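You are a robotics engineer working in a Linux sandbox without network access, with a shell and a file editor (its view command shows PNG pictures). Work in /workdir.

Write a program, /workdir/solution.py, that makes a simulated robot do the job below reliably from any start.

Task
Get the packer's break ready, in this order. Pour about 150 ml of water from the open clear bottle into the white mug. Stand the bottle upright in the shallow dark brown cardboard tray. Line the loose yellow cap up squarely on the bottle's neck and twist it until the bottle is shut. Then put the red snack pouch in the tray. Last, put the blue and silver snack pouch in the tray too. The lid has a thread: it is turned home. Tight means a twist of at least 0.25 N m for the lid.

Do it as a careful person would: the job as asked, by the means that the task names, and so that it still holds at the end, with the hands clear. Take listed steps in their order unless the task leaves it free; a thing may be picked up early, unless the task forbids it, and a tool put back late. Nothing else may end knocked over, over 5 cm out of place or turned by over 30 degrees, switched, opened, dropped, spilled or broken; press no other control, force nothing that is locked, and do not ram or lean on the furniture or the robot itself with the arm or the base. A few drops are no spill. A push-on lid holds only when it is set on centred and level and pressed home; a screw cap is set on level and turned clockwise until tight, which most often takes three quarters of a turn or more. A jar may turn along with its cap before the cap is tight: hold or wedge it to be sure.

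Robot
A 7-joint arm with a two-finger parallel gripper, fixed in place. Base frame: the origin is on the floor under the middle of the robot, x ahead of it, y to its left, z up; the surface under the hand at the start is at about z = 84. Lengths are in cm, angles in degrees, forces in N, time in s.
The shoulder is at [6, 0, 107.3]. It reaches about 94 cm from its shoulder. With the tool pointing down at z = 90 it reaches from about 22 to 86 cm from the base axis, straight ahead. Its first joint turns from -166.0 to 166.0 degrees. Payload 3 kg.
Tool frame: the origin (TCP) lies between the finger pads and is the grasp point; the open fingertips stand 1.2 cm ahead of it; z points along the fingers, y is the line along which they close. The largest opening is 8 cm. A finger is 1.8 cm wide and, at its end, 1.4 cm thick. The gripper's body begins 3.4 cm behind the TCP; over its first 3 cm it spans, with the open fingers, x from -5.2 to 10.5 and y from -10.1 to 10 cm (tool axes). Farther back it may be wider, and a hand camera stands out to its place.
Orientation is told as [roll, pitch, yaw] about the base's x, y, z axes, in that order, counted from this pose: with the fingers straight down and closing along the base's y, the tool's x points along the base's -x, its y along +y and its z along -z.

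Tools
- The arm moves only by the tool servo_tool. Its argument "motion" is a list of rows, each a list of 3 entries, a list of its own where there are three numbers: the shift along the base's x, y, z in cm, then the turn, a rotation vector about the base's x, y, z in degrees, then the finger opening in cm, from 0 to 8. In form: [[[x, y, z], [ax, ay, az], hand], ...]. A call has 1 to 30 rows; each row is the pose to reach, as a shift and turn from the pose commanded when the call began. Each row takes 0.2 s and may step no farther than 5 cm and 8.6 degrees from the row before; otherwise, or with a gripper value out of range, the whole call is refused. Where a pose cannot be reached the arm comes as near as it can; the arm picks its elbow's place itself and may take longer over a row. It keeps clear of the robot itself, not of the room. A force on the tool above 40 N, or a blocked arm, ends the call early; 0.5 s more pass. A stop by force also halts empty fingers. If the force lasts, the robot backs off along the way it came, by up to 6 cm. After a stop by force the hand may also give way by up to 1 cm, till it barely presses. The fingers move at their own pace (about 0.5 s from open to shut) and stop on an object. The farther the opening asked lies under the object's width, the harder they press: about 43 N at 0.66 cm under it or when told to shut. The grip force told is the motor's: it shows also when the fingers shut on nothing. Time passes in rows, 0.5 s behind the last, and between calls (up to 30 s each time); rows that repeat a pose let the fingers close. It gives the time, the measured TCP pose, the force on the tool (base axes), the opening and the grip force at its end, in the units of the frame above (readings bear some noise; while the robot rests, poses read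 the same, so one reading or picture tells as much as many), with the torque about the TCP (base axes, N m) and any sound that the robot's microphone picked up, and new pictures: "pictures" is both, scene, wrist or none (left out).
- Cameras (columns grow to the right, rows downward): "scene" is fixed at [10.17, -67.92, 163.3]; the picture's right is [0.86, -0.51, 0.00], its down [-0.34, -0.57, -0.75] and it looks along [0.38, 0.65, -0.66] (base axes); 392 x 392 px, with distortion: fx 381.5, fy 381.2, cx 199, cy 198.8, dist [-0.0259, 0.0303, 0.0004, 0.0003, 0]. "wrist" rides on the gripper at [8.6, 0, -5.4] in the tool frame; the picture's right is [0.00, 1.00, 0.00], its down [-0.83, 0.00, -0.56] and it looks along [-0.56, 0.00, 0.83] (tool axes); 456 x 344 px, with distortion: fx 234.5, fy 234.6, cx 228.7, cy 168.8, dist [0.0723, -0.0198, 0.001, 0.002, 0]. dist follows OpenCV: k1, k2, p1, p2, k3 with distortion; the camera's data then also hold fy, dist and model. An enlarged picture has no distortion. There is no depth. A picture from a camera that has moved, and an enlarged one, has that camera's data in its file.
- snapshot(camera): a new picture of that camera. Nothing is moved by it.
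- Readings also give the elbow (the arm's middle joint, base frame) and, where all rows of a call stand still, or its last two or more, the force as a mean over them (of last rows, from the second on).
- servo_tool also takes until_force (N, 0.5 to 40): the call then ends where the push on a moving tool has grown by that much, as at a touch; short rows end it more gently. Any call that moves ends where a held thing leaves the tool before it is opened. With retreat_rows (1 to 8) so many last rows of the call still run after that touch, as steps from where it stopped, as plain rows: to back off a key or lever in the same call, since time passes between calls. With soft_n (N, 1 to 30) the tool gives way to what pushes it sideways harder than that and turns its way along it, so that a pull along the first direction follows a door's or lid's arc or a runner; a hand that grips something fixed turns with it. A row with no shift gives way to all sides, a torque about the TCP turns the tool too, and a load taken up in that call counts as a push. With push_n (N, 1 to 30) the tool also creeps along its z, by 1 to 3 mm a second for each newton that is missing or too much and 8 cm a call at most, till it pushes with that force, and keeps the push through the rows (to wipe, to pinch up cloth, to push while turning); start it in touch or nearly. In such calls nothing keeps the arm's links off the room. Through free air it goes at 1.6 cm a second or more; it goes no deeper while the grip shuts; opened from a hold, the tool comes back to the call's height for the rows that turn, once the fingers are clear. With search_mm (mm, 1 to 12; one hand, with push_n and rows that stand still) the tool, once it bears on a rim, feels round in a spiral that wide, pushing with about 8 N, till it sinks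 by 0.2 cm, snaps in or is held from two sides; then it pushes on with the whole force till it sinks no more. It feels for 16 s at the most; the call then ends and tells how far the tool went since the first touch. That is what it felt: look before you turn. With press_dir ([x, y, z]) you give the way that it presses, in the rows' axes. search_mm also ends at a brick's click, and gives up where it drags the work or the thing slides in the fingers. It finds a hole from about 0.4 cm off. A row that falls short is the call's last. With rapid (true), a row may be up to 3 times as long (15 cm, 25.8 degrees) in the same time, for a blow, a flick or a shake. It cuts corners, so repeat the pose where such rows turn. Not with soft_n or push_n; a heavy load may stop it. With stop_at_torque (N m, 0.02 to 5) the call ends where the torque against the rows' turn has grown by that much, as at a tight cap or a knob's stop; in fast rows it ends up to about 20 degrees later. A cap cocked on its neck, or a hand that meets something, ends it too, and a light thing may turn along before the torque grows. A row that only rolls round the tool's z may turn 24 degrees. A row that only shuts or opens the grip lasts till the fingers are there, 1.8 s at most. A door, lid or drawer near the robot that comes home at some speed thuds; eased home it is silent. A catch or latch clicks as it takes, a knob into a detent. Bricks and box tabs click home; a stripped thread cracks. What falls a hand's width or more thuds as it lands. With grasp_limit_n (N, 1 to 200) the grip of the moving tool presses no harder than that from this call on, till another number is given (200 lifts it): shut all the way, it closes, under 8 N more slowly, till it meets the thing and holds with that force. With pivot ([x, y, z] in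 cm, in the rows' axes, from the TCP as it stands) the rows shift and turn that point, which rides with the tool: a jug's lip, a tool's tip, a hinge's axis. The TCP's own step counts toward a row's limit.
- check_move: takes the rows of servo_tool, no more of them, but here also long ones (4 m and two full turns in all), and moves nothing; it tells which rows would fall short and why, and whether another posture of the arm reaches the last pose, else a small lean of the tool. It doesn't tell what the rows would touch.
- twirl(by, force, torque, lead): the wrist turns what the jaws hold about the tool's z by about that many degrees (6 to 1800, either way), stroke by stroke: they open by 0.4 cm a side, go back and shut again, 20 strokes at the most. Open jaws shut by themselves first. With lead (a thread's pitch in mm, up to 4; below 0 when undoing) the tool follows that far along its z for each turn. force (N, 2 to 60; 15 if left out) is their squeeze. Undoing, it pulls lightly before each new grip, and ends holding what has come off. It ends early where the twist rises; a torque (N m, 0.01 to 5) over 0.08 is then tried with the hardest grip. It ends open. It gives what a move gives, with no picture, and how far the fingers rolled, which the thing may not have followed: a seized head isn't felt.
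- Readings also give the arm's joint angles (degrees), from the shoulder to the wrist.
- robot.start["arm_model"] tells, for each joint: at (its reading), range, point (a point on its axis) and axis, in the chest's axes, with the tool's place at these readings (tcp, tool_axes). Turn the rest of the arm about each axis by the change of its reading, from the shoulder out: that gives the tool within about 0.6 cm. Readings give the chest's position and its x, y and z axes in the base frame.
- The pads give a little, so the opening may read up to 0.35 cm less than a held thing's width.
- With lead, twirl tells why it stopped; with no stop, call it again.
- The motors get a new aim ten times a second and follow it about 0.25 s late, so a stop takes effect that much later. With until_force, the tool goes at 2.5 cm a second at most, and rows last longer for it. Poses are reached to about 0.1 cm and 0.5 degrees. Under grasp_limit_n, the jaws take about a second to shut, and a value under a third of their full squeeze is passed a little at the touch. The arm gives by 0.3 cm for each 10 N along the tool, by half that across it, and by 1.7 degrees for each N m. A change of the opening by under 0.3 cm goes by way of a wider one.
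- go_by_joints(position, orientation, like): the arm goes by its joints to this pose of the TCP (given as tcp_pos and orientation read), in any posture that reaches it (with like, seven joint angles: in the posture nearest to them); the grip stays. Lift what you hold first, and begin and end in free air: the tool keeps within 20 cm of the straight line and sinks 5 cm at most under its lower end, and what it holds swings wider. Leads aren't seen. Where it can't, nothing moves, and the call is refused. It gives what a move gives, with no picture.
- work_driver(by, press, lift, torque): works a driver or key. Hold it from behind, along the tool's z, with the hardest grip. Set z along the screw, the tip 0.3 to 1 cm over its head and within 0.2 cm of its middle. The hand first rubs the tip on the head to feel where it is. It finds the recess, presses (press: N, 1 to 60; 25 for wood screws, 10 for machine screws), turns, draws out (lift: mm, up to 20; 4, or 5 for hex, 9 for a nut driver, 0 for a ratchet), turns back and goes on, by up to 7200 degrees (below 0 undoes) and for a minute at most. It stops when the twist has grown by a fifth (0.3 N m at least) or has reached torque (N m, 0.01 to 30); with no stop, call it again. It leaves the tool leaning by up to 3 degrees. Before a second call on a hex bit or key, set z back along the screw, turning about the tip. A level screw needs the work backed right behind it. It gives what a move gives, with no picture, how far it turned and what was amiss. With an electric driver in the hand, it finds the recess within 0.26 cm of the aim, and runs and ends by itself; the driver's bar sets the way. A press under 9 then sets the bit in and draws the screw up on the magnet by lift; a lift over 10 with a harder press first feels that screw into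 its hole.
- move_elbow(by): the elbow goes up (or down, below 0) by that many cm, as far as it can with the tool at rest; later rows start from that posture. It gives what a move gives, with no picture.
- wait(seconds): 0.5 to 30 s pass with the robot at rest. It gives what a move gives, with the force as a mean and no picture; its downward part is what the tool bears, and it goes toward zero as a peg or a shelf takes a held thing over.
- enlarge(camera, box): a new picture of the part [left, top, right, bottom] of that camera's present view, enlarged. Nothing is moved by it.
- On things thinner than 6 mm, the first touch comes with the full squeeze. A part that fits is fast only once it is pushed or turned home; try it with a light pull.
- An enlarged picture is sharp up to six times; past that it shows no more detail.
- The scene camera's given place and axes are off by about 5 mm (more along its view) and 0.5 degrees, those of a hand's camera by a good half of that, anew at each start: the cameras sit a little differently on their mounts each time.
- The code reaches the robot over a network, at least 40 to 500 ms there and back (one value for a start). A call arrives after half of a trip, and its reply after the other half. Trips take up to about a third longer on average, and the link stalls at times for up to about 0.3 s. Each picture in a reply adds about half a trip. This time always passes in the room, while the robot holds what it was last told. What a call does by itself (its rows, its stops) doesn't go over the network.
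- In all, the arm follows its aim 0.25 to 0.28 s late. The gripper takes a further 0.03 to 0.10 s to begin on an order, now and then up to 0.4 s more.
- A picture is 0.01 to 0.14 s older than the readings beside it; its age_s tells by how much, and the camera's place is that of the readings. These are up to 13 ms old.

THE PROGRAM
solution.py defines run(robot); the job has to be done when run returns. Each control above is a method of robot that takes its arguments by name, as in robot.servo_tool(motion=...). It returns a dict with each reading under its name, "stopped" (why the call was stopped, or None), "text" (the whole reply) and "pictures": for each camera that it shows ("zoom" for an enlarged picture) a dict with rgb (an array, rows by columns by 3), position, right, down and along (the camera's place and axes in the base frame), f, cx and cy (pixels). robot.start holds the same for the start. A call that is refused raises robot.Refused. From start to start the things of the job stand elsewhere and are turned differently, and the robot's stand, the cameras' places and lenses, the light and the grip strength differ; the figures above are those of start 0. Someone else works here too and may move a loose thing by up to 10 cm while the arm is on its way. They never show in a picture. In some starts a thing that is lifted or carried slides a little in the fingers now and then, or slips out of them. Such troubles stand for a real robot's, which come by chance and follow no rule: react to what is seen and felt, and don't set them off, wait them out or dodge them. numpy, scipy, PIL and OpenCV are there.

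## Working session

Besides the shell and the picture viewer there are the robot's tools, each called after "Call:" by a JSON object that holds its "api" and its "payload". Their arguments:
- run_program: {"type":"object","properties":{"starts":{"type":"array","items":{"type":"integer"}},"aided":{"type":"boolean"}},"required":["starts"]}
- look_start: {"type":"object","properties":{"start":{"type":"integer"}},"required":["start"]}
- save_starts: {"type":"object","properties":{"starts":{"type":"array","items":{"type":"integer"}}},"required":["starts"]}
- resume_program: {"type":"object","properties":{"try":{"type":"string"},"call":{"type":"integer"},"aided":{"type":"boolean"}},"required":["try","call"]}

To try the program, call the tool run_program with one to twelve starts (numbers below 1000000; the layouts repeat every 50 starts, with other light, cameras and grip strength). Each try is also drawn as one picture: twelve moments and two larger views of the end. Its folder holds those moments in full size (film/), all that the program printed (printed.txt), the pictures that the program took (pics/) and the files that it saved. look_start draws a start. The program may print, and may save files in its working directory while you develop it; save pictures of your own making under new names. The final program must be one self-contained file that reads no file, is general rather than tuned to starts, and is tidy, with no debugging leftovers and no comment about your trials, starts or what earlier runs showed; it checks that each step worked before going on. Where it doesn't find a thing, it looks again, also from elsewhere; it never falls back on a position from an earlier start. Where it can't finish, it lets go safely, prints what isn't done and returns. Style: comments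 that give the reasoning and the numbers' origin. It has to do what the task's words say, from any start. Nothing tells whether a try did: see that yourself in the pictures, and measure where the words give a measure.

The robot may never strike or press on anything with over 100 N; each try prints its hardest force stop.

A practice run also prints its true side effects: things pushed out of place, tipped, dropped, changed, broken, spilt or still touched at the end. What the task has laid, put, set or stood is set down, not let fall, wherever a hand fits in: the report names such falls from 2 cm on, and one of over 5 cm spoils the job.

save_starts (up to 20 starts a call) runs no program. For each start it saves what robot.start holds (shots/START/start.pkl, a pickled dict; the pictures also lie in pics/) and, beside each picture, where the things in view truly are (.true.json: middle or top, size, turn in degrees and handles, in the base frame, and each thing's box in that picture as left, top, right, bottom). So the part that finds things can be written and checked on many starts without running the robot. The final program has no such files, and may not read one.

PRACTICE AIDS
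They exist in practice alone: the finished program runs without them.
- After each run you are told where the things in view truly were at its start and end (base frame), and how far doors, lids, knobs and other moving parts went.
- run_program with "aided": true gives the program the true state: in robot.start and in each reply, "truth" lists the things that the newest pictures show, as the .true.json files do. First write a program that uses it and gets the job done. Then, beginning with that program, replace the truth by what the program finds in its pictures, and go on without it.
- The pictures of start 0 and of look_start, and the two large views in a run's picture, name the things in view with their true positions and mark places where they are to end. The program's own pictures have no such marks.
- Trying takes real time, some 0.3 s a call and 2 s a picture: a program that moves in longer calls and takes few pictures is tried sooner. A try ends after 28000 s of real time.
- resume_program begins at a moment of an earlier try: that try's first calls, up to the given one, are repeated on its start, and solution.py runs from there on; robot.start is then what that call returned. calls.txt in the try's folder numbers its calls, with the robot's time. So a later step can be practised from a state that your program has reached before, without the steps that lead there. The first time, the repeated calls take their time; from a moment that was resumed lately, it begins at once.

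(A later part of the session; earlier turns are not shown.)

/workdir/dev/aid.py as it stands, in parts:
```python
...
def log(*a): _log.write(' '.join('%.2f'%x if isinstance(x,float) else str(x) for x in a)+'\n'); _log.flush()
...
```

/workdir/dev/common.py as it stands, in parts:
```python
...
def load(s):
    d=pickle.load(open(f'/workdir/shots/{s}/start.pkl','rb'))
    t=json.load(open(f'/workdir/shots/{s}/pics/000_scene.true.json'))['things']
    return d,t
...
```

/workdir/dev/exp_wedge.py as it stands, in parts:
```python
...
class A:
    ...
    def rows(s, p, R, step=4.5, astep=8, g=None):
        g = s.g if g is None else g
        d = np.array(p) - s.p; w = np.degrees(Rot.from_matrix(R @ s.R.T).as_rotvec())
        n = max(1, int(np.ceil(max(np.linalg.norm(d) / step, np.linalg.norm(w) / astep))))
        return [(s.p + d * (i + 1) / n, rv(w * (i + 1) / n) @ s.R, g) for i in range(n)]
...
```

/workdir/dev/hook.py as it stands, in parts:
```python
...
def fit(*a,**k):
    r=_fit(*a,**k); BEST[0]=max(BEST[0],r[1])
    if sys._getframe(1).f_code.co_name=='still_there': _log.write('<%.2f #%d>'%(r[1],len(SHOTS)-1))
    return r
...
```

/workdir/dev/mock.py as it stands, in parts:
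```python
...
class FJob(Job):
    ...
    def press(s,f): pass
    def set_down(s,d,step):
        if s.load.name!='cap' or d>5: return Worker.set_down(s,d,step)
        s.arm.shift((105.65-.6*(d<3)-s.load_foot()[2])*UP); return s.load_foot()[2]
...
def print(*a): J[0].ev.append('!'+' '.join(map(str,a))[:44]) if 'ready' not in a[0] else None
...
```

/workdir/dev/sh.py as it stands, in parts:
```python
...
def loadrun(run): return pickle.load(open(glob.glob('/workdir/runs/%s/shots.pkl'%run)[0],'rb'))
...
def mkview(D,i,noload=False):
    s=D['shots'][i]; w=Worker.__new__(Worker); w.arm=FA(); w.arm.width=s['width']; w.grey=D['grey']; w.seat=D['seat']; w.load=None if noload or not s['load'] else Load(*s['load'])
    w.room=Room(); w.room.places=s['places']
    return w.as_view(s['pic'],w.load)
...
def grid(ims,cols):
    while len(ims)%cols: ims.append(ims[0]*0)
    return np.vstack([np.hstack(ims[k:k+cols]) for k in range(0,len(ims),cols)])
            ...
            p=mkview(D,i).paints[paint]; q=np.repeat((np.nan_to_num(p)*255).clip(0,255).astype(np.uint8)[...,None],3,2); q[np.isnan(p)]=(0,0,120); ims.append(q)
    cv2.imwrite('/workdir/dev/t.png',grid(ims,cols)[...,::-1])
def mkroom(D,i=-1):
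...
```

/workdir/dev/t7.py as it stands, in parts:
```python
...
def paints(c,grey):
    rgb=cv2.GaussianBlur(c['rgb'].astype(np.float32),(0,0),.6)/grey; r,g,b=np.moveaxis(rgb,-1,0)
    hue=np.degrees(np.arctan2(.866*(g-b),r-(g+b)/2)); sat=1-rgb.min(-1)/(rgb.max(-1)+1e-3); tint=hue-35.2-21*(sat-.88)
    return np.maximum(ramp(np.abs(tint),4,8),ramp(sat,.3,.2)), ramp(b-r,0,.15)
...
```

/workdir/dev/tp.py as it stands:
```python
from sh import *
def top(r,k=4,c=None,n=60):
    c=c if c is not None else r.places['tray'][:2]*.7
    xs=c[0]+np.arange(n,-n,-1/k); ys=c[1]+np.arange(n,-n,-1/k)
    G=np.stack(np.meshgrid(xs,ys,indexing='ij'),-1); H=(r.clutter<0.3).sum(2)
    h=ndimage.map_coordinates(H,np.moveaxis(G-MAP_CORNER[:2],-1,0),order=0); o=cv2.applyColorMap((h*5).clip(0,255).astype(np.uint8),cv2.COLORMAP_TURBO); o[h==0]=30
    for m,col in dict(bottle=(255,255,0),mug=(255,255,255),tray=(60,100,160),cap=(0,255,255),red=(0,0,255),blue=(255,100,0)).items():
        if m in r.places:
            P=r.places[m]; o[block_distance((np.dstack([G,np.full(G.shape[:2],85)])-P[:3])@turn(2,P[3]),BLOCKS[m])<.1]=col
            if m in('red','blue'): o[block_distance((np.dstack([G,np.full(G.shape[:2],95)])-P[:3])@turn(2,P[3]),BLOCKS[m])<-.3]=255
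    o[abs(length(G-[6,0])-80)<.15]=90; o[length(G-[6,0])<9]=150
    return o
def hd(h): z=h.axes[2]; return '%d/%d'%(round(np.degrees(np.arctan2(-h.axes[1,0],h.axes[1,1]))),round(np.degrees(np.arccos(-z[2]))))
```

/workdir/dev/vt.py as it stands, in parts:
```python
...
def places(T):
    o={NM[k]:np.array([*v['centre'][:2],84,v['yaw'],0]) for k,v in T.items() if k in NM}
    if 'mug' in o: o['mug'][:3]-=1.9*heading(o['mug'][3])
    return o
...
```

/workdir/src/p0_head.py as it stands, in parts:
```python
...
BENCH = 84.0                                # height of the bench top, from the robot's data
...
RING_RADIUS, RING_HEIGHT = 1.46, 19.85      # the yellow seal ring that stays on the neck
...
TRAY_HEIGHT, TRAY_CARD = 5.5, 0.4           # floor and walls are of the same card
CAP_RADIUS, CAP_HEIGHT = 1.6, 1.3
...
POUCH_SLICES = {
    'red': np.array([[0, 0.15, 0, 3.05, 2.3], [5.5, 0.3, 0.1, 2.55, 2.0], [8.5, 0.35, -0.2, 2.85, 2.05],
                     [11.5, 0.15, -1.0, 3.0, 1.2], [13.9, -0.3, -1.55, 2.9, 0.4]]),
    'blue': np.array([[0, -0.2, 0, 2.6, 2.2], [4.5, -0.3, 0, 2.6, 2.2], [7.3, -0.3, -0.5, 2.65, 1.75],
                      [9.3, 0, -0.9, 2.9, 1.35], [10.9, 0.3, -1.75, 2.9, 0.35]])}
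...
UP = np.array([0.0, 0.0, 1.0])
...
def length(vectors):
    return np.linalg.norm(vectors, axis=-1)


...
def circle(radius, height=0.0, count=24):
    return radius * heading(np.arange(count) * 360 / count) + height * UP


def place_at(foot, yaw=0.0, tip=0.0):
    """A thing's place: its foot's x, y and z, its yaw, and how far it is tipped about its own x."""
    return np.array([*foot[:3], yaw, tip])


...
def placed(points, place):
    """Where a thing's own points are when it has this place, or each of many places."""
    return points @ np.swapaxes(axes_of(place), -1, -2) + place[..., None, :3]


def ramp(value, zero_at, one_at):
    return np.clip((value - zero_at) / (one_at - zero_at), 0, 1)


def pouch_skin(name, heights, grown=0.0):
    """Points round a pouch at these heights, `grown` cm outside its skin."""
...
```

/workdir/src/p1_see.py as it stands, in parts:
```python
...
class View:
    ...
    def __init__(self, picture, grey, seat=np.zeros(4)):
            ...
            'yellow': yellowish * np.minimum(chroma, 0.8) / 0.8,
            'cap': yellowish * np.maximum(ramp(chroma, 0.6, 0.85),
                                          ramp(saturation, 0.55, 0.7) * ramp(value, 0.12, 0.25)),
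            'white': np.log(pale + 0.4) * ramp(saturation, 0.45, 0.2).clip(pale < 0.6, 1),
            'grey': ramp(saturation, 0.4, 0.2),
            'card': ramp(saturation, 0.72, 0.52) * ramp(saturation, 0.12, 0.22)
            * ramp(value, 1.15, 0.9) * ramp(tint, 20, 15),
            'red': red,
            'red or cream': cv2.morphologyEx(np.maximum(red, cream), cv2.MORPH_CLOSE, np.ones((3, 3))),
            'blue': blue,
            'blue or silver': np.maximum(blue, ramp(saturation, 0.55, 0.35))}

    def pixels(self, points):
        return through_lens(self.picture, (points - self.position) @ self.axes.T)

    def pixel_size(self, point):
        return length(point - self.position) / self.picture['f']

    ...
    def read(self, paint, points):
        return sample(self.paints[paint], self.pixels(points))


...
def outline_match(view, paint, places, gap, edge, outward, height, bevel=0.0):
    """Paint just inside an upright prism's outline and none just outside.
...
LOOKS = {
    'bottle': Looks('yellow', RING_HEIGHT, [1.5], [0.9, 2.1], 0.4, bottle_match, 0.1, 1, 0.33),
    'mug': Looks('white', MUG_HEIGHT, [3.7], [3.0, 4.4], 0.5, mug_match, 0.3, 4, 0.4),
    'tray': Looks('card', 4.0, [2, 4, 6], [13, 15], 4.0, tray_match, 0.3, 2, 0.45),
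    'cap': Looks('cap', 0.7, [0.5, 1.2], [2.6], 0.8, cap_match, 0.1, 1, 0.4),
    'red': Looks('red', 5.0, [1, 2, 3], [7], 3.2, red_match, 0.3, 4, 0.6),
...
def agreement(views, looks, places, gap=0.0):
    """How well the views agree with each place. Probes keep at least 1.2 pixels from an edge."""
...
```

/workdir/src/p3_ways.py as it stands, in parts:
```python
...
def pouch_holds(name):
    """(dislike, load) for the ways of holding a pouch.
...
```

```bash
cd /workdir; python3 dev/lg.py 023
```

```text
== 023_start109
 min bot 0.47#14 mug 0.65#19 tra 0.75#22 cap 0.63#65 red 0.73#73 blu 1.10#77 sbot 0.67#16 scap 0.31#35 sred 0.75#52 sblu 1.31#80
 weights [4.11, 3.24, 2.79, 2.59] ml 155 | sq ['22'] | costs 0.1 1.1 12.5 0.4 3.1 24.2 23.8 22.9 0.4 22.8 20.5 14.7 15.3 | seat tries 12
 rel0 15 [59, 103, 144, 185, 231, 255, 272]
   ~ REFUSED [ 53. -13.8 -6.3 126.1 -57.8 53.4 -59.2] [ 92.52 25.13 -24.68 57.02 -60.26 117.35 -59.13] it found no way there; nothing moved
   <0.84 #47> 619 still_there(red) -> False [ 45.06 52.82 84. 311.2 0. ] ERR -0.04 -0.08 -5 
   PRINT Trouble: the hand met something short of the red
   ~ REFUSED [103.4 -10.4 -87.8 102.9 55.6 61.3 90. ] [109.74 -0.32 -65.02 100.49 -10.61 133.84 -12.42] it found no way there; nothing moved
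    REFUSED [103.4 -10.4 -87.8 102.9 55.6 61.3 90. ] [109.74 -0.32 -65.02 100.49 -10.61 133.84 -12.42] it found no way there; nothing moved
    REFUSED [103.4 -10.4 -87.8 102.9 55.6 61.3 90. ] [109.74 -0.32 -65.02 100.49 -10.61 133.84 -12.42] it found no way there; nothing moved
    REFUSED [103.4 -10.4 -87.8 102.9 55.6 61.3 90. ] [-24.81 25.62 -54.51 85.94 45.42 129.33 29.73] it found no way there; nothing moved
    REFUSED [103.4 -10.4 -87.8 102.9 55.6 61.3 90. ] [109.74 -0.32 -65.02 100.49 -10.61 133.84 -12.42] it found no way there; nothing moved
    REFUSED [103.4 -10.4 -87.8 102.9 55.6 61.3 90. ] [109.74 -0.32 -65.02 100.49 -10.61 133.84 -12.42] it found no way there; nothing moved
    REFUSED [103.4 -10.4 -87.8 102.9 55.6 61.3 90. ] [109.74 -0.32 -65.02 100.49 -10.61 133.84 -12.42] it found no way there; nothing moved
    REFUSED [103.4 -10.4 -87.8 102.9 55.6 61.3 90. ] [109.74 -0.32 -65.02 100.49 -10.61 133.84 -12.42] it found no way there; nothing moved
    REFUSED [103.4 -10.4 -87.8 102.9 55.6 61.3 90. ] [109.74 -0.32 -65.02 100.49 -10.61 133.84 -12.42] it found no way there; nothing moved
    REFUSED [103.4 -10.4 -87.8 102.9 55.6 61.3 90. ] [109.74 -0.32 -65.02 100.49 -10.61 133.84 -12.42] it found no way there; nothing moved
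    REFUSED [103.4 -10.4 -87.8 102.9 55.6 61.3 90. ] [109.74 -0.32 -65.02 100.49 -10.61 133.84 -12.42] it found no way there; nothing moved
    REFUSED [103.4 -10.4 -87.8 102.9 55.6 61.3 90. ] [109.74 -0.32 -65.02 100.49 -10.61 133.84 -12.42] it found no way there; nothing moved
    REFUSED [103.4 -10.4 -87.8 102.9 55.6 61.3 90. ] [109.74 -0.32 -65.02 100.49 -10.61 133.84 -12.42] it found no way there; nothing moved
    REFUSED [103.4 -10.4 -87.8 102.9 55.6 61.3 90. ] [109.74 -0.32 -65.02 100.49 -10.61 133.84 -12.42] it found no way there; nothing moved
    REFUSED [103.4 -10.4 -87.8 102.9 55.6 61.3 90. ] [109.74 -0.32 -65.02 100.49 -10.61 133.84 -12.42] it found no way there; nothing moved
    REFUSED [103.4 -10.4 -87.8 102.9 55.6 61.3 90. ] [109.74 -0.32 -65.02 100.49 -10.61 133.84 -12.42] it found no way there; nothing moved
    REFUSED [103.4 -10.4 -87.8 102.9 55.6 61.3 90. ] [109.74 -0.32 -65.02 100.49 -10.61 133.84 -12.42] it found no way there; nothing moved
    REFUSED [103.4 -10.4 -87.8 102.9 55.6 61.3 90. ] [109.74 -0.32 -65.02 100.49 -10.61 133.84 -12.42] it found no way there; nothing moved
    REFUSED [103.4 -10.4 -87.8 102.9 55.6 61.3 90. ] [109.74 -0.32 -65.02 100.49 -10.61 133.84 -12.42] it found no way there; nothing moved
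    REFUSED [103.4 -10.4 -87.8 102.9 55.6 61.3 90. ] [109.74 -0.32 -65.02 100.49 -10.61 133.84 -12.42] it found no way there; nothing moved
    REFUSED [103.4 -10.4 -87.8 102.9 55.6 61.3 90. ] [109.74 -0.32 -65.02 100.49 -10.61 133.84 -12.42] it found no way there; nothing moved
    REFUSED [103.4 -10.4 -87.8 102.9 55.6 61.3 90. ] [109.74 -0.32 -65.02 100.49 -10.61 133.84 -12.42] it found no way there; nothing moved
    REFUSED [103.4 -10.4 -87.8 102.9 55.6 61.3 90. ] [109.74 -0.32 -65.02 100.49 -10.61 133.84 -12.42] it found no way there; nothing moved
    728 go([33]) -> None cpu24
   PRINT Trouble: no clear way to a free spot in the tray
== 023_start119
 min bot 0.74#14 mug 0.60#19 tra 0.63#82 cap 0.07#55 red 0.75#43 blu 1.12#74 sbot 0.58#16 scap 0.69#36 sred 0.75#62 sblu 1.16#77
 weights [4.15, 3.3, 2.87, 2.6] ml 158 | sq ['32'] | costs 0.2 0.5 11.7 0.4 2.1 22.3 21.7 4.8 21.3 21.1 9.0 9.2 7.7 | seat tries 3
 rel0 316 [23, 91, 160, 198, 215]
    red [ 65.15 67.42 84. 252.96 0. ] ERR -0.15 -0.58 -2
   <0.87 #46><0.66 #46> 434 still_there(red) -> True [ 65.36 67.75 84. 252.47 0. ] ERR -0.94 -0.15 15 
   PRINT Trouble: the red is not in the fingers
    SHORT 443.80 [ 64.3 67.72 110.29] [ 64.44 67.89 112.98] [ 63.7 66.7 -28.6 28.7 -21.7 55. -115.2]
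   <red 0.83 #52> 459 inspect(red) -> True [ 69.03 67.48 84. 189.11 0. ] ERR -0.37 -0.12 -5 cpu3
   <cap 0.87 #57> 518 inspect(bottle) -> True [75.28 54.19 84.4 0. 0. ] ERR -0.02 -0.11 0 
    REFUSED [101.4 72.2 -80.9 90.5 -48.3 -10.2 -61.2] [ 104.06 1.03 -30.44 110.81 -123.08 13.5 -52.6 ] it found no way there; nothing moved
== 023_start121
 min bot 0.73#14 mug 0.64#19 tra 0.59#77 cap 0.63#41 red 0.75#60 blu 1.14#64 sbot 0.82#16 scap 0.50#58 sred 0.70#48 sblu 1.06#67
 weights [4.23, 3.42, 2.79] ml 147 | sq ['35'] | costs 0.5 0.5 13.7 0.4 3.7 21.8 21.4 20.7 5.5 23.6 22.2 10.2 | seat tries 6
 rel0 122 [167, 212, 256, 300, 345, 6, 20]
   PRINT Trouble: the hand met something short of the red
    REFUSED [ 39.3 11. 39.2 113.6 -44.6 76.3 -55. ] [47.6 3.91 19.5 87.07 47.38 88.86 90.1 ] it found no way there; nothing moved
== 023_start127
 min bot 0.45#14 mug 0.55#19 tra 0.67#86 cap 0.55#69 red 0.72#73 blu 0.68#102 sbot 0.70#16 scap 0.55#74 sred 0.78#81 sblu 0.71#91
 weights [4.18, 3.24, 2.75] ml 146 | sq ['23'] | costs 0.2 0.5 11.3 0.6 1.9 0.4 0.4 0.4 0.4 1.9 9.1 8.4 8.3 8.3 10.5 10.6 17.4 11.8 | seat tries 17
 rel0 346 [56, 124, 191, 228, 246]
   PRINT Trouble: the cap does not go over the neck
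    STOP 421.40 [25.75 40.37 92.4 ] stopped in row 25: the held thing left the tool; the commanded pose is now the measured one
   <cap 0.66 #37> 442 inspect(cap) -> True [26.96 41.67 84. 0. 0. ] ERR -0.34 -0.03 0 
   PRINT Trouble: the fingers did not meet the bench beside the cap
    STOP 522.80 [23.97 47.62 97.29] stopped in row 9: the held thing left the tool; the commanded pose is now the measured one
   PRINT Trouble: the cap is not in the fingers
   <cap 0.69 #55> 548 inspect(cap) -> True [25.76 42.73 84. 0. 0. ] ERR -0.24 -0.27 0 
   <cap 0.65 #76> 800 inspect(bottle) -> True [85.07 39.08 84.4 0. 0. ] ERR 0.17 -0.12 0 
   <blu 1.07 #88> 884 inspect(blue) -> True [ 67.39 -4.86 84. 192.98 0. ] ERR 0.29 -1.76 175 
   <1.17 #89><1.10 #89> 900 still_there(blue) -> True [ 67.39 -4.88 84. 191.51 0. ] ERR 0.29 -1.78 174 
   <0.86 #90><1.01 #90> 904 still_there(blue) -> True [ 67.4 -4.92 84. 192.47 0. ] ERR 0.30 -1.82 175 
   <0.71 #91><0.86 #91> 906 still_there(blue) -> True [ 67.36 -5. 84. 190.72 0. ] ERR 0.26 -1.90 173 
   ~ SOUND 919.20 heard thud
   PRINT Trouble: the blue is not in the fingers
   <blu 1.16 #99> 955 inspect(blue) -> True [56.27 39.55 84. 74.89 0. ] ERR 1.57 -1.85 -128 tilt90 
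   <0.83 #100> 972 still_there(blue) -> False [56.27 39.55 84. 74.89 0. ] ERR 1.57 -1.85 -128 tilt90 
   <blu 0.68 #102> 980 inspect(blue) -> True [ 56.41 39.51 84. -27.85 0. ] ERR 1.71 -1.89 129 tilt90 
   <0.83 #103> 994 still_there(blue) -> False [ 56.41 39.51 84. -27.85 0. ] ERR 1.71 -1.89 129 tilt90 
   <blu 0.81 #105> 1006 inspect(blue) -> True [ 56.4 35.85 86.3 199.07 90. ] ERR 1.70 -5.55 -3 tilt90 cpu4
    1006 go([0]) -> None 
   <blu 0.92 #107> 1016 inspect(blue) -> False [ 56.66 35.81 86.3 200.68 90. ] ERR 1.96 -5.59 -2 tilt90 
   PRINT Trouble: no clear way to the blue
   <blu 0.91 #115> 1050 inspect(blue) -> False [ 56.47 35.76 86.3 199.64 90. ] ERR 1.77 -5.64 -3 tilt90 
   <0.83 #116><0.87 #116> 1064 still_there(blue) -> True [ 56.73 35.73 86.3 200.84 90. ] ERR 2.03 -5.67 -2 tilt90 
   <0.80 #117><0.84 #117> 1069 still_there(blue) -> True [ 56.75 35.78 86.3 201.18 90. ] ERR 2.05 -5.62 -1 tilt90 
   <0.72 #118><0.80 #118> 1072 still_there(blue) -> True [ 56.57 35.75 86.3 200.35 90. ] ERR 1.87 -5.65 -2 tilt90 
== 023_start132
 min bot 0.64#14 mug 0.76#26 tra 0.70#88 cap 0.63#57 red 0.77#50 blu 0.89#80 sbot 0.52#23 scap 0.62#63 sred 0.83#53 sblu 0.77#83
 weights [4.13, 3.15, 2.85, 2.66] ml 150 | sq ['34'] | costs 0.2 0.1 0.5 10.6 0.6 2.2 27.5 22.4 21.6 1.7 13.4 12.6 | seat tries 2
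 rel0 240 [309, 17, 83, 122, 140]
    STOP 84.40 [ 45.53 11.19 104.9 ] stopped in row 9: the held thing left the tool; the commanded pose is now the measured one
   PRINT Trouble: the bottle is not in the fingers
   <bot 1.17 #21> 101 inspect(bottle) -> True [42.52 16.47 84. 0. 0. ] ERR -0.08 -0.13 0 
   <tra 0.93 #29> 269 inspect(tray) -> True [82. 31.89 84. 44.56 0. ] ERR -0.80 -0.91 0 
   PRINT Trouble: the hand met something short of the red
   <red 0.85 #59> 569 inspect(red) -> True [54.64 26.65 84. 75.13 0. ] ERR -0.16 0.25 -11 cpu4
    REFUSED [ 8.1 23.4 15.3 87.4 15. 101.5 34.4] [ 43.8 36.02 -12.91 54.37 -27.71 75.18 -110.33] it found no way there; nothing moved
    REFUSED [ 8.1 23.4 15.3 87.4 15. 101.5 34.4] [ 19.56 45.94 34.73 48.96 -61.36 82.36 -100.95] it found no way there; nothing moved
    SOUND 703.40 heard thud
   PRINT Trouble: the blue is not in the fingers
   <blu 0.89 #80> 740 inspect(blue) -> True [ 64.79 -18.42 86.3 203.89 -90. ] ERR -2.31 5.88 1 tilt103 
   <1.01 #81><0.86 #81> 756 still_there(blue) -> True [ 64.73 -19.72 86.3 206.05 -90. ] ERR -2.37 4.58 4 tilt103 
   <0.97 #82><0.87 #82> 760 still_there(blue) -> True [ 64.68 -19.77 86.3 206.51 -90. ] ERR -2.42 4.53 4 tilt103 
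   <0.77 #83><0.79 #83> 762 still_there(blue) -> True [ 64.68 -19.77 86.3 206.51 -90. ] ERR -2.42 4.53 4 tilt103 
== 023_start136
 min bot 0.63#14 mug 0.68#21 tra 0.65#44 cap 0.59#57 red 0.75#70 blu 1.02#14 sbot 0.74#16 scap 0.61#68 sred 0.62#49 sblu 1.29#77
 weights [4.11, 3.27, 2.77, 2.58] ml 156 | sq ['24'] | costs 0.6 0.6 0.6 11.4 0.4 2.1 20.0 2.9 20.1 19.0 6.3 9.4 8.6 | seat tries 1
 rel0 226 [294, 358, 66, 106, 124, 124]
   <0.62 #49> 491 still_there(red) -> False [13.35 82.89 84. 99.31 0. ] ERR 0.95 -0.81 -11 tilt11 
   <red 0.81 #51> 500 inspect(red) -> True [ 10.4 84.4 84. 106.91 0. ] ERR -0.10 -0.10 -5 
    500 go([0]) -> None 
   PRINT Trouble: no clear way to the red
   <blu 1.15 #80> 712 inspect(blue) -> False [ 35.08 70.08 84.4 289.45 0. ] ERR -0.12 0.58 7 
```

```bash
cd /workdir; for s in 109 119 121 127 132 136; do echo $s; grep -h "Plan([0-9.]* (red:[-0-9/]*,0)\|short of\|take(red\|red is not\|still_there(red) -> False" runs/023_start$s/log.txt | sed 's/q\[.*//; s/foot.*\]//; s/  */ /g' | cut -c1-70 | tr '\n' '|'; echo; done; for s in 021_start13 021_start15 021_start25 021_start7 022_start1 022_start8 022_start9 022_start31; do grep -ho "(red:[-0-9/]*,0)" runs/$s/log.txt | tr '\n' ' '; done; cd dev; python3 - <<'E'
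from tp import *
print([(hd(l),tuple((-l.foot@l.axes).round(1))) for d,l in pouch_holds('red') if hd(l)[:3] in('90/','-90','0/7','0/8','180')].__repr__().replace('np.float64',''))
E
```

```text
109
~ 612 go([20]) -> Plan(24.2 (red:-90/55,0) |<0.84 #47> 619 still_there(red) -> False [ 45.06 52.82 84. 311.2 0. ] |~ 634 go([20]) -> Plan(23.8 (red:-90/55,0) |PRINT Trouble: the hand met something short of the red|~~~ 699 go([16]) -> Plan(22.9 (red:-90/55,0) | 716 take(red,[4]) -> None w5.98 sq10 y-35 t0 |~~~ 838 go([20]) -> Plan(22.8 (red:-90/55,0) | 854 take(red,[4]) -> None w5.91 sq11 y8 t0 |
119
~ 427 go([54]) -> Plan(22.3 (red:-70/55,0) |PRINT Trouble: the red is not in the fingers|~~ 531 go([11]) -> Plan(4.8 (red:15/76,0) | 546 take(red,[85]) -> None w4.20 sq10 y-165 t0 |~~~ 589 go([80]) -> Plan(21.1 (red:-90/55,0) | 602 take(red,[16]) -> None w5.97 sq10 y-21 t0 |
121
~~ 455 go([45]) -> Plan(21.8 (red:-90/55,0) |PRINT Trouble: the hand met something short of the red|~~ 508 go([40]) -> Plan(21.4 (red:-90/55,0) | 521 take(red,[8]) -> None w5.95 sq11 y50 t0 |
127
~ 814 go([150]) -> Plan(8.4 (red:-90/55,0) | 831 take(red,[30]) -> None w6.00 sq11 y-54 t1 |
132
~ 530 go([43]) -> Plan(27.5 (red:-90/38,0) |PRINT Trouble: the hand met something short of the red|~ 601 go([25]) -> Plan(22.4 (red:-90/38,0) | 616 take(red,[5]) -> None w5.99 sq10 y87 t1 |
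136
~~ 485 go([20]) -> Plan(20.0 (red:110/38,0) |<0.62 #49> 491 still_there(red) -> False [13.35 82.89 84. 99.31 0. ] E|~~~ 556 go([10]) -> Plan(2.9 (red:180/88,0) | 570 take(red,[85]) -> None w4.16 sq11 y112 t0 |~ 596 go([90]) -> Plan(19.0 (red:-90/55,0) | 609 take(red,[18]) -> None w5.94 sq11 y148 t0 |
(red:-90/55,0) (red:80/72,0) (red:-90/55,0) (red:-90/55,0) (red:-90/38,0) (red:-90/38,0) (red:90/72,0) (red:-90/55,0) (red:-90/55,0) (red:90/20,0) [('-90/0', ((0.2), (-0.9), (11.0))), ('-90/20', ((0.2), (-0.9), (11.3))), ('-90/38', ((0.2), (-0.9), (11.0))), ('-90/55', ((0.2), (-0.9), (11.0))), ('-90/72', ((0.2), (-0.9), (11.0))), ('90/20', ((0.2), (-0.9), (11.3))), ('90/40', ((0.2), (-0.9), (11.0))), ('90/0', ((0.2), (-0.9), (11.0))), ('90/20', ((0.2), (-0.9), (11.0))), ('90/38', ((0.2), (-0.9), (11.0))), ('90/55', ((0.2), (-0.9), (11.0))), ('90/72', ((0.2), (-0.9), (11.0))), ('-90/20', ((0.2), (-0.9), (11.0))), ('-90/40', ((0.2), (-0.9), (11.0))), ('180/88', ((-0.4), (-0.1), (7.2))), ('0/76', ((0.8), (-0.1), (7.2))), ('0/88', ((0.6), (-0.1), (7.2)))]
```

```bash
cd /workdir; for s in 109 121 132; do grep -B3 "short of" runs/023_start$s/log.txt | head -3 | cut -c1-130; done; grep -B3 "red is not" runs/023_start119/log.txt | head -3| cut -c1-130; grep -B2 "#49>" runs/023_start136/log.txt | cut -c1-130; cd dev; cat > ov.py <<'E'
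# python3 ov.py name cols run:shot ... : pictures with the believed pouch model drawn in
from sh import *
ims=[]; n=sys.argv[1]
for a in sys.argv[3:]:
    run,i=a.split(':'); D=loadrun(run); i=int(i); v=mkview(D,i); im=cv2.convertScaleAbs(D['shots'][i]['pic']['rgb'],alpha=1.4)
    P=D['shots'][min(i+1,len(D['shots'])-1)]['places'].get(n,D['shots'][i]['places'].get(n))
    for z in POUCH_SLICES[n][:,0]: cv2.polylines(im,[v.pixels(placed(pouch_skin(n,[z]),P)).round().astype(np.int32)],True,(0,255,0),1)
    cv2.putText(im,a,(5,20),0,.6,(255,0,255),2); ims.append(im)
cv2.imwrite('/workdir/dev/t.png',grid(ims,int(sys.argv[2]))[...,::-1])
E
```

```text
<0.85 #50><0.80 #50>  636   still_there(red) -> True [ 45.07  52.8   84.   -50.21   0.  ] ERR -0.03 -0.10 -7 
<0.84 #51><0.78 #51>  640   still_there(red) -> True [ 45.17  52.8   84.   -50.24   0.  ] ERR 0.07 -0.10 -7 
<0.75 #52><0.76 #52>  643   still_there(red) -> True [ 45.2   52.77  84.   -51.9    0.  ] ERR 0.20 -0.03 -8 tilt1 
<0.84 #46><0.79 #46>  457   still_there(red) -> True [49.72 48.84 84.   40.89  0.  ] ERR 0.02 0.04 -3 
<0.87 #47><0.78 #47>  460   still_there(red) -> True [49.72 48.82 84.   41.01  0.  ] ERR 0.02 0.02 -2 
<0.70 #48><0.75 #48>  462   still_there(red) -> True [49.75 48.82 84.   40.54  0.  ] ERR 0.15 0.22 -6 tilt1 
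<0.98 #51><0.82 #51>  531   still_there(red) -> True [53.76 26.96 84.   72.6   0.  ] ERR -0.04 0.26 -8 
<0.94 #52><0.83 #52>  536   still_there(red) -> True [53.74 26.94 84.   72.88  0.  ] ERR -0.06 0.24 -8 
<0.83 #53><0.83 #53>  538   still_there(red) -> True [53.7  26.86 84.   71.95  0.  ] ERR -0.10 0.16 -9 
<0.84 #44><0.75 #44>  429   still_there(red) -> True [ 65.15  67.84  84.   258.54   0.  ] ERR -0.15 -0.16 3 
<0.86 #45><0.78 #45>  432   still_there(red) -> True [ 65.32  67.66  84.   250.72   0.  ] ERR 0.02 -0.34 -4 
<0.87 #46><0.66 #46>  434   still_there(red) -> True [ 65.36  67.75  84.   252.47   0.  ] ERR -0.94 -0.15 15 
<0.95 #47><0.86 #47>  486   still_there(red) -> True [13.32 82.89 84.   96.86  0.  ] ERR -0.18 0.19 -7 
<0.78 #48><0.80 #48>  489   still_there(red) -> True [13.35 82.89 84.   99.31  0.  ] ERR -0.15 0.19 -4 
<0.62 #49>  491   still_there(red) -> False [13.35 82.89 84.   99.31  0.  ] ERR 0.95 -0.81 -11 tilt11 
```

```bash
cd /workdir/dev; python3 ov.py red 3 023_start109:51 023_start109:52 023_start132:53 023_start119:45 023_start119:46 023_start136:49
```

```text
(no output)
```

View /workdir/dev/t.png

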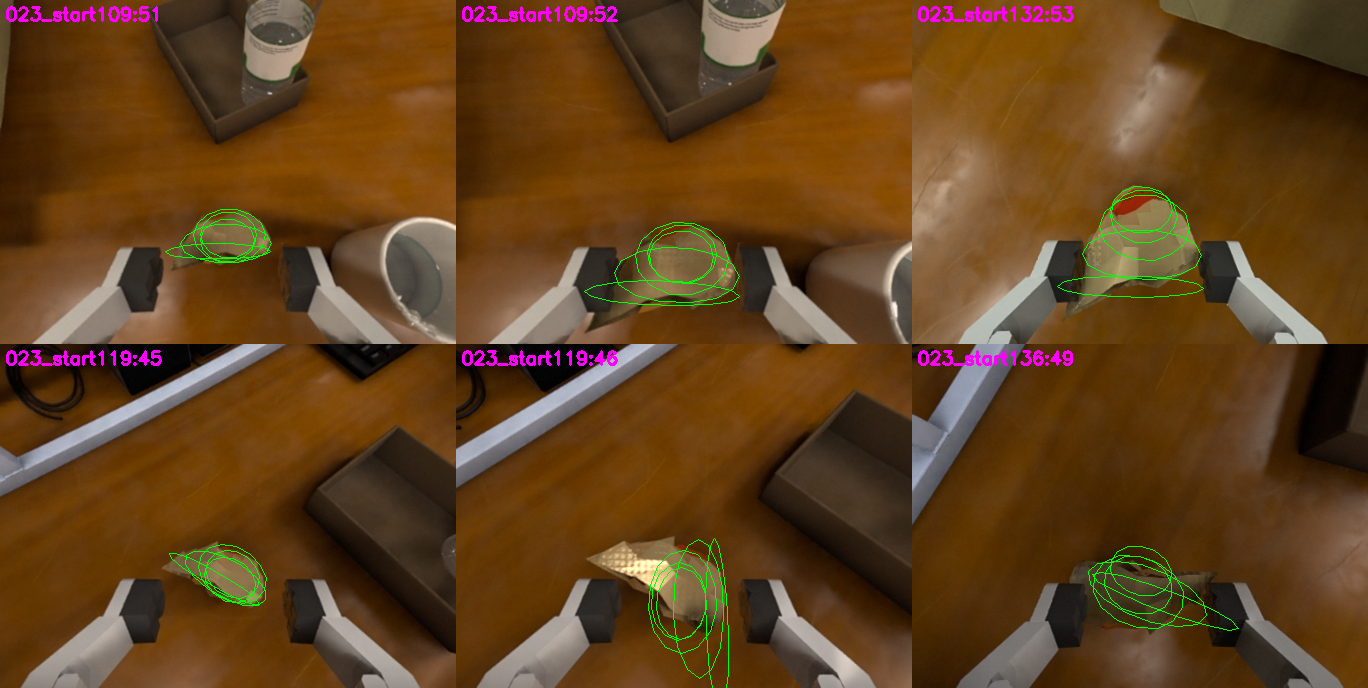

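```bash
cd /workdir/dev; cat > t23.py <<'E'
# collect pouch views with truth -> pv.pkl
from sh import *
import re
out=[]
for run in sorted(glob.glob('/workdir/runs/02[1-9]*')+glob.glob('/workdir/runs/019*')):
    r=run.split('/')[-1]
    try: D=loadrun(r)
    except Exception: continue
    for m in re.finditer(r'#(\d+)>\s+\d+\s+(still_there|inspect)\((red|blue)',open(run+'/log.txt').read()):
        i,n=int(m.group(1)),m.group(3); T=D['shots'][i]['T'][n]
        out.append(dict(run=r,i=i,n=n,kind=m.group(2),T=T,old=D['shots'][i]['places'][n],D=dict(grey=D['grey'],seat=D['seat'],shots=D['shots'][i-(m.group(2)=='inspect'):i+1])))
pickle.dump(out,open('pv.pkl','wb')); print(len(out))
E
python3 t23.py; cat > t24.py <<'E'
from sh import *
PV=pickle.load(open('pv.pkl','rb')); rows=[]
for n,H,paint,Z in (('red',14.1,'red or cream',[.5,3,6,8,10,11,12,13,13.5,13.9]),('blue',11,'blue or silver',[.5,2,4,6,7,8,9,10,10.4,10.8])):
    g=np.arange(-4.5,4.51,.06); G=np.stack(np.meshgrid(g,g[::-1],Z),-1); A=np.zeros(G.shape[:3]); N=A.copy()
    for e in PV:
        if e['n']!=n or e['T']['tilt'] or (n=='blue' and e['T']['centre'][2]>89.7): continue
        p=place_at(np.array(e['T']['centre'])-H/2*UP,e['T']['yaw'])
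        for k in range(len(e['D']['shots'])):
            x=mkview(e['D'],k).read(paint,placed(G,p)); A+=np.nan_to_num(x)>.3; N+=np.isfinite(x)
    F=A/N; ims=[]
    for k,z in enumerate(Z):
        im=cv2.applyColorMap((ramp(F[...,k],.5,1)*255).astype(np.uint8),cv2.COLORMAP_TURBO)
        P=pouch_skin(n,[z]); cv2.polylines(im,[np.c_[(P[:,0]+4.5)/.06,(4.5-P[:,1])/.06].astype(np.int32)],True,(255,255,255),1); cv2.putText(im,str(z),(2,14),0,.5,(255,255,255)); ims.append(im)
    rows.append(np.hstack(ims))
cv2.imwrite('t.png',np.vstack(rows))
E
python3 t24.py
```

```text
251
```

View /workdir/dev/t.png

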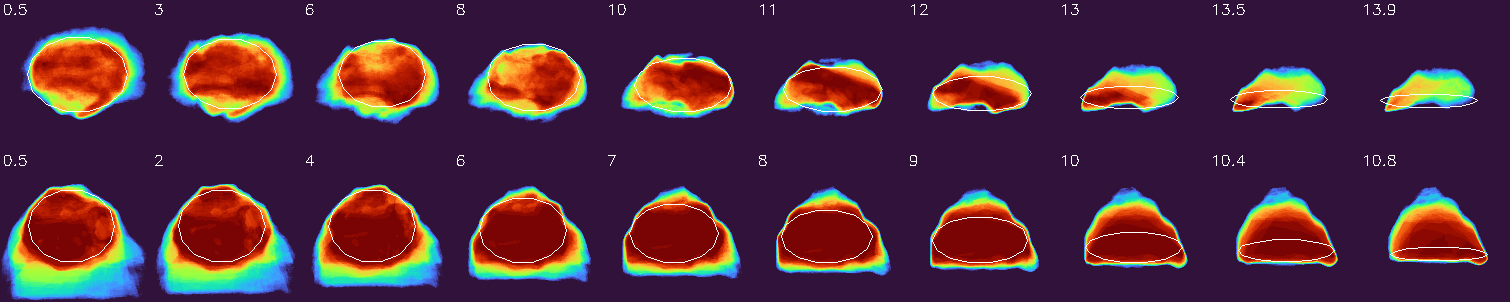

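```bash
cd /workdir; python3 -c "
import pickle; print(pickle.load(open('runs/023_start109/shots.pkl','rb'))['shots'][51]['width'])"; for s in 109 121 127; do echo $s; grep -h "check_hold(\[ *-*0\.[0-9]\|check_hold(\[ *-*1\|check_hold(\[0\. 1\|set_down(1.90)\|set_down(3.50)\|still_there(bottle) -> True.*84.4" runs/023_start$s/log.txt | sed 's/w[0-9.]* sq[0-9]*//; s/  */ /g; s/set_down//; s/still_there(bottle) -> True//' | cut -c1-100 | head -17; done; grep -h "TURN" runs/023_start109/log.txt | head -1; grep -h "TURN" runs/023_start121/log.txt | head -1
```

```text
4.97
109
<1.63 #31> 355  [63.48 61.25 84.4 0. 0. ] ERR -0.02 -0.05 0 
 363 (3.50) -> 105.69 foot[ 62.96 61.72 105.69] cap[63.0, 61.8, 106.3] y60 t0 
<1.41 #32> 366  [63.55 61.33 84.4 0. 0. ] ERR 0.05 0.03 0 
 366 check_hold([0.71 0.71 0. ]) -> None foot[ 59.42 57.1 107.06] cap[59.6, 57.3, 107.8] y60 t0 
 374 (1.90) -> 105.65 foot[ 63.57 61.35 105.65] cap[63.8, 61.5, 106.3] y60 t0 
 381 (1.90) -> 105.63 foot[ 63.63 61.44 105.63] cap[63.8, 61.6, 106.3] y60 t0 
 387 (1.90) -> 105.64 foot[ 63.54 61.55 105.64] cap[63.7, 61.8, 106.3] y60 t0 
 393 (1.90) -> 105.65 foot[ 63.4 61.31 105.65] cap[63.6, 61.5, 106.3] y60 t0 
 399 (1.90) -> 105.64 foot[ 63.53 61.18 105.64] cap[63.7, 61.4, 106.3] y60 t0 
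 406 (1.90) -> 105.65 foot[ 63.54 61.37 105.65] cap[63.7, 61.6, 106.3] y60 t0 
 412 (1.90) -> 105.65 foot[ 63.87 61.34 105.65] cap[64.0, 61.5, 106.3] y60 t0 
 418 (1.90) -> 105.64 foot[ 63.7 61.6 105.64] cap[63.9, 61.8, 106.3] y60 t0 
 424 (1.90) -> 105.64 foot[ 63.51 61.59 105.64] cap[63.7, 61.8, 106.3] y60 t0 
 431 (1.90) -> 105.65 foot[ 63.33 61.5 105.65] cap[63.5, 61.7, 106.3] y60 t0 
 437 (1.90) -> 105.64 foot[ 63.23 61.33 105.64] cap[63.4, 61.5, 106.3] y60 t0 
 445 (1.90) -> 104.98 foot[ 63.34 61.09 104.98] cap[63.5, 61.3, 105.7] y60 t0 
121
<1.54 #31> 273  [61.83 65.77 84.4 0. 0. ] ERR 0.13 0.07 0 
 281 (3.50) -> 105.68 foot[ 61.23 66.06 105.68] cap[61.2, 66.1, 106.3] y75 t0 
<1.33 #32> 283  [61.81 65.76 84.4 0. 0. ] ERR 0.11 0.06 0 
 283 check_hold([0.5 0.87 0. ]) -> None foot[ 59.14 60.78 107.26] cap[59.1, 60.7, 107.9] y75 t0 
 289 (1.90) -> 105.66 foot[ 61.86 65.73 105.66] cap[61.8, 65.7, 106.3] y75 t0 
 294 (1.90) -> 105.67 foot[ 62.03 65.72 105.67] cap[62.0, 65.7, 106.3] y75 t0 
 299 (1.90) -> 105.62 foot[ 61.82 65.84 105.62] cap[61.8, 65.8, 106.3] y75 t0 
 304 (1.90) -> 105.66 foot[ 61.7 65.61 105.66] cap[61.7, 65.6, 106.3] y75 t0 
 309 (1.90) -> 105.61 foot[ 61.82 65.6 105.61] cap[61.8, 65.6, 106.3] y75 t0 
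 315 (1.90) -> 104.98 foot[ 61.8 65.76 104.98] cap[61.8, 65.7, 105.7] y75 t0 
127
<1.62 #31> 312  [73.07 37.89 84.4 0. 0. ] ERR 0.07 -0.01 0 
 320 (3.50) -> 105.90 foot[ 72.91 38.66 105.9 ] cap[73.0, 38.7, 106.4] y-32 t1 
<1.60 #32> 323  [73.1 37.9 84.4 0. 0. ] ERR 0.10 0.00 0 
 323 check_hold([0.97 0.26 0. ]) -> None foot[ 67.87 36.26 107.02] cap[67.8, 36.2, 107.7] y-32 t1 
 331 (1.90) -> 105.36 foot[ 73.06 37.98 105.36] cap[73.0, 38.0, 105.8] y-34 t5 
 338 (1.90) -> 105.31 foot[ 73.24 37.88 105.31] cap[73.2, 37.9, 105.7] y-34 t1 
 343 (1.90) -> 105.94 foot[ 73.05 38.07 105.94] cap[73.0, 38.1, 106.3] y-34 t1 
 349 (1.90) -> 105.63 foot[ 73.01 37.96 105.63] cap[73.0, 38.0, 106.3] y-34 t1 
 356 (1.90) -> 105.64 foot[ 73.04 37.83 105.64] cap[73.0, 37.8, 106.3] y-34 t1 
 362 (1.90) -> 105.65 foot[ 73.23 38.02 105.65] cap[73.2, 38.0, 106.3] y-33 t1 
 368 (1.90) -> 105.65 foot[ 73.38 37.89 105.65] cap[73.4, 37.9, 106.3] y-33 t1 
 374 (1.90) -> 105.63 foot[ 73.23 38.18 105.63] cap[73.2, 38.2, 106.3] y-34 t1 
 380 (1.90) -> 105.63 foot[ 72.98 38.22 105.63] cap[73.0, 38.2, 106.3] y-34 t0 
 386 (1.90) -> 105.65 foot[ 72.92 37.99 105.65] cap[72.9, 38.0, 106.3] y-33 t1 
 392 (1.90) -> 105.66 foot[ 72.87 37.68 105.66] cap[72.8, 37.7, 106.3] y-33 t1 
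 398 (1.90) -> 105.63 foot[ 72.93 37.69 105.63] cap[72.9, 37.7, 106.3] y-33 t0 
 404 (1.90) -> 105.87 foot[ 73.17 37.64 105.87] cap[73.1, 37.6, 106.3] y-33 t2 
   TURN F [0. 0. 7.] [1. 1. 6.] T [0.14, -0.11, -0.01] w 3.09 bottle[63.5, 61.2, 95.0] y74 t1 cap[63.5, 61.1, 105.6] y15 t0 rel 59 
   TURN F [0. 0. 7.] [1. 1. 6.] T [-0.11, 0.06, -0.01] w 3.06 bottle[61.8, 65.8, 95.0] y-163 t0 cap[61.8, 65.7, 105.6] y30 t0 rel 167 
```

```bash
cd /workdir/dev; cat > t25.py <<'E'
# collect the cap-in-hand check pictures
from sh import *
import re
out=[]
for run in sorted(glob.glob('/workdir/runs/02[1-9]*')+glob.glob('/workdir/runs/019*')):
    r=run.split('/')[-1]
    try: D=loadrun(r)
    except Exception: continue
    for m in re.finditer(r'#(\d+)>\s+\d+\s+still_there\(bottle.*\n\s+\d+\s+check_hold\(\[(.*?)\].*cap\[(.*?)\]',open(run+'/log.txt').read()):
        i=int(m.group(1))+1
        out.append(dict(run=r,h=np.array(m.group(2).split(),float),T=np.array(m.group(3).split(','),float),D=dict(grey=D['grey'],seat=D['seat'],shots=D['shots'][i:i+1])))
pickle.dump(out,open('cv.pkl','wb'))
ims=[]
for e in out:
    v=mkview(e['D'],0,True); p=e['T']-.65*UP; c=v.pixels(p+.6*UP); r=int(2.6/v.pixel_size(p))
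    P=v.paints['cap']; q=np.repeat((np.nan_to_num(P)*255).clip(0,255).astype(np.uint8)[...,None],3,2); q[np.isnan(P)]=(0,0,120)
    def crop(a): return cv2.resize(cv2.getRectSubPix(a,(2*r,2*r),tuple(map(float,c))),(125,125))
    S=np.linspace(-1,1,121); sc=agreement([v],LOOKS['cap'],np.array([place_at(p+s*e['h']) for s in S]))
    im=np.hstack([crop(cv2.convertScaleAbs(v.picture['rgb'],alpha=2)),crop(q)]); cv2.putText(im,'%s %.2f %.2f'%(e['run'][9:],S[sc.argmax()],sc.max()),(2,12),0,.45,(0,255,0)); ims.append(im)
cv2.imwrite('t.png',grid(ims,5)[...,::-1])
E
python3 t25.py
```

```text
(no output)
```

View /workdir/dev/t.png

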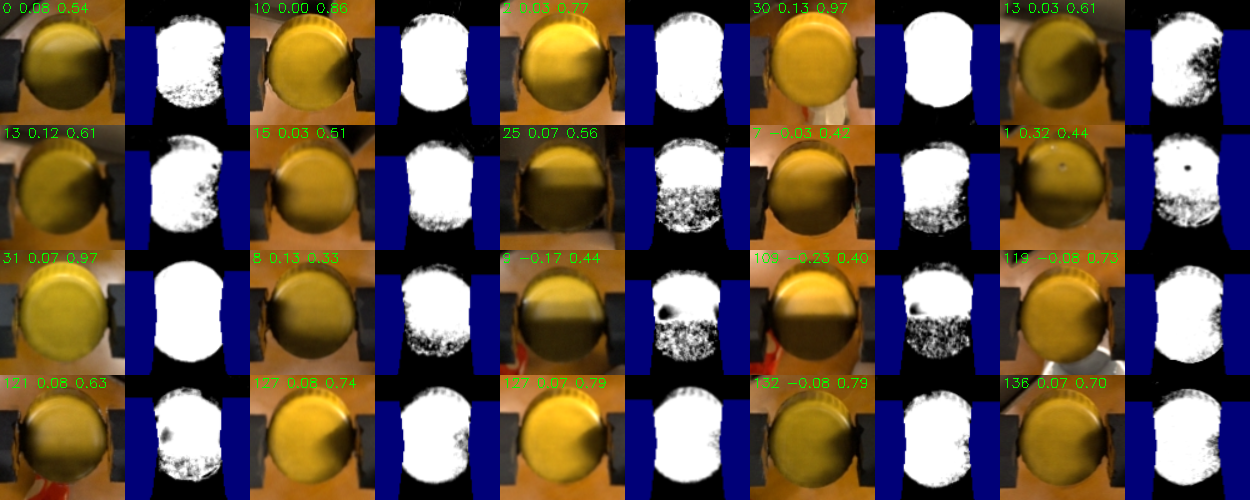

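```bash
cd /workdir/dev; cat > t26.py <<'E'
from sh import *
import re
out=pickle.load(open('cv.pkl','rb'))
def mk(w,k,bev,n):
    def f(view, places, gap):
        over_ring = places[0, 2] - (BENCH + TRAY_CARD + RING_HEIGHT)
        skirt = over_ring if 0 < over_ring < 1.5 else 0
        a=outline_match(view, 'cap', places - place_at(skirt * UP), gap, circle(CAP_RADIUS,count=n), circle(1,count=n), CAP_HEIGHT + skirt, bev)
        b=outline_match(view, 'shade', places, gap, circle(CAP_RADIUS,count=n), circle(1,count=n), CAP_HEIGHT, bev)
        return (1-w)*a+w*np.tanh(k*abs(b))
    return f
def sh(v): v.paints['shade']=np.log(v.rgb[...,0]+.05)+0*v.paints['cap']; return v
V=[sh(mkview(e['D'],0,True)) for e in out]; S=np.linspace(-1,1,121)
W=[]
for run in sorted(glob.glob('/workdir/runs/02[23]*')):
    D=loadrun(run.split('/')[-1])
    for i,s in enumerate(D['shots']):
        if 'cap' in s['places'] and s['places']['cap'][2]>100 and length(s['pic']['position']-s['places']['cap'][:3])<13: W.append((sh(mkview(D,i)),place_at([*s['T']['cap']['centre'][:2],s['places']['cap'][2]])))
for w,k,bev,gap,n in [(0,1,.27,.1,24),(0,1,.27,.05,48),(.5,4,.27,.1,48),(.5,4,.27,.05,48),(.5,4,.2,.05,48),(.5,4,.13,.05,48),(.5,4,.2,.1,48),(.5,4,.13,.1,48),(.5,8,.2,.05,48),(.7,4,.2,.05,48),(.5,4,.2,.05,24),(0,4,.2,.05,48),(0,4,.13,.05,48)]:
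    L=LOOKS['cap']._replace(match=mk(w,k,bev,n),gap=gap); E=[]; M=[]
    for e,v in zip(out,V):
        sc=agreement([v],L,np.array([place_at(e['T']-.65*UP+s*e['h']) for s in S])); E.append(S[sc.argmax()]); M.append(sc.max())
    R=np.array([[length((q-p)[:2]),s] for v,p in W for q,s in [fit([v],L,p)]])
    print(w,k,bev,gap,n,'mean %.2f sd %.3f'%(np.mean(E),np.std(E)),np.array([min(E),max(E),min(M),np.mean(M)]),'| regrip',np.percentile(R[:,0],[50,90,100]),R[:,1].min().round(2))
E
python3 t26.py
```

```text
0 1 0.27 0.1 24 mean 0.04 sd 0.115 [-0.23  0.32  0.33  0.64] | regrip [0.09 0.34 0.58] 0.31
0 1 0.27 0.05 48 mean 0.05 sd 0.103 [-0.23  0.28  0.29  0.54] | regrip [0.1  0.3  0.52] 0.25
0.5 4 0.27 0.1 48 mean 0.05 sd 0.081 [-0.12  0.3   0.56  0.67] | regrip [0.1  0.25 0.36] 0.53
0.5 4 0.27 0.05 48 mean 0.06 sd 0.076 [-0.08  0.28  0.45  0.61] | regrip [0.08 0.23 0.36] 0.47
0.5 4 0.2 0.05 48 mean 0.09 sd 0.079 [-0.03  0.32  0.42  0.59] | regrip [0.11 0.25 0.38] 0.49
0.5 4 0.13 0.05 48 mean 0.11 sd 0.111 [-0.25  0.32  0.37  0.5 ] | regrip [0.16 0.47 0.53] 0.39
0.5 4 0.2 0.1 48 mean 0.09 sd 0.082 [-0.08  0.28  0.52  0.65] | regrip [0.11 0.26 0.39] 0.56
0.5 4 0.13 0.1 48 mean 0.13 sd 0.078 [0.   0.33 0.45 0.6 ] | regrip [0.15 0.35 0.56] 0.48
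0.5 8 0.2 0.05 48 mean 0.09 sd 0.080 [-0.03  0.32  0.48  0.65] | regrip [0.11 0.25 0.42] 0.54
0.7 4 0.2 0.05 48 mean 0.08 sd 0.075 [-0.03  0.3   0.48  0.64] | regrip [0.12 0.24 0.38] 0.59
0.5 4 0.2 0.05 24 mean 0.09 sd 0.073 [-0.02  0.3   0.4   0.58] | regrip [0.11 0.26 0.41] 0.51
0 4 0.2 0.05 48 mean 0.08 sd 0.142 [-0.3   0.33  0.22  0.49] | regrip [0.1  0.33 0.51] 0.25
0 4 0.13 0.05 48 mean 0.10 sd 0.207 [-0.3   0.5   0.22  0.41] | regrip [0.18 0.43 0.53] 0.24
```

```bash
cd /workdir/dev; python3 - <<'E'
import re,glob,numpy as np
np.set_printoptions(precision=2,suppress=True)
for f in sorted(glob.glob('../runs/02[23]*/log.txt')):
    t=open(f).read()
    for m in re.finditer(r'ERR (\S+) (\S+) 0 *\n.*set_down\(3.50.*foot\[(.*?)\] cap\[(.*?)\].*\n.*ERR (\S+) (\S+) .*\n.*check_hold\(\[(.*?)\].*\n((?:.*set_down.*\n)+)',t):
        A=lambda s:np.array(s.replace(',',' ').split(),float)
        h=A(m.group(7))[:2]; M=np.array([h,[-h[1],h[0]]])
        e=np.mean([A(a)-A(b) for a,b in re.findall(r'foot\[(.*?)\] cap\[(.*?)\]',m.group(8))],0)
        print(f[8:20],'ring',M@A(m.group(1)+' '+m.group(2)),M@A(m.group(5)+' '+m.group(6)),'hold before',M@(A(m.group(3))-A(m.group(4)))[:2],'after',M@e[:2],m.group(8).count('\n'))
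E
```

```text
022_start1/l ring [0.27 0.01] [0.31 0.  ] hold before [0.15 0.03] after [ 0.31 -0.01] 1
022_start31/ ring [0.05 0.03] [ 0.02 -0.02] hold before [-0.    0.04] after [ 0.01 -0.05] 1
022_start8/l ring [ 0.14 -0.02] [ 0.11 -0.02] hold before [-0.14  0.08] after [-0.24 -0.  ] 11
022_start9/l ring [0.06 0.03] [-0.01  0.02] hold before [-0.04  0.03] after [-0.3   0.02] 12
023_start109 ring [-0.05 -0.02] [ 0.06 -0.01] hold before [-0.09 -0.03] after [-0.26 -0.01] 12
023_start119 ring [ 0.   -0.06] [ 0.   -0.03] hold before [0.06 0.02] after [-0.06 -0.  ] 3
023_start121 ring [ 0.13 -0.08] [ 0.11 -0.07] hold before [-0.02 -0.05] after [ 0.03 -0.01] 6
023_start127 ring [ 0.07 -0.03] [ 0.1  -0.03] hold before [-0.1  -0.02] after [ 0.03 -0.01] 14
023_start127 ring [0.1  0.03] [ 0.16 -0.  ] hold before [-0.1  -0.03] after [-0.01 -0.02] 3
023_start132 ring [-0.1  -0.02] [-0.13 -0.03] hold before [-0.07  0.04] after [-0.07  0.02] 2
023_start136 ring [0.08 0.04] [ 0.01 -0.01] hold before [-0.15 -0.  ] after [0.08 0.04] 1
```

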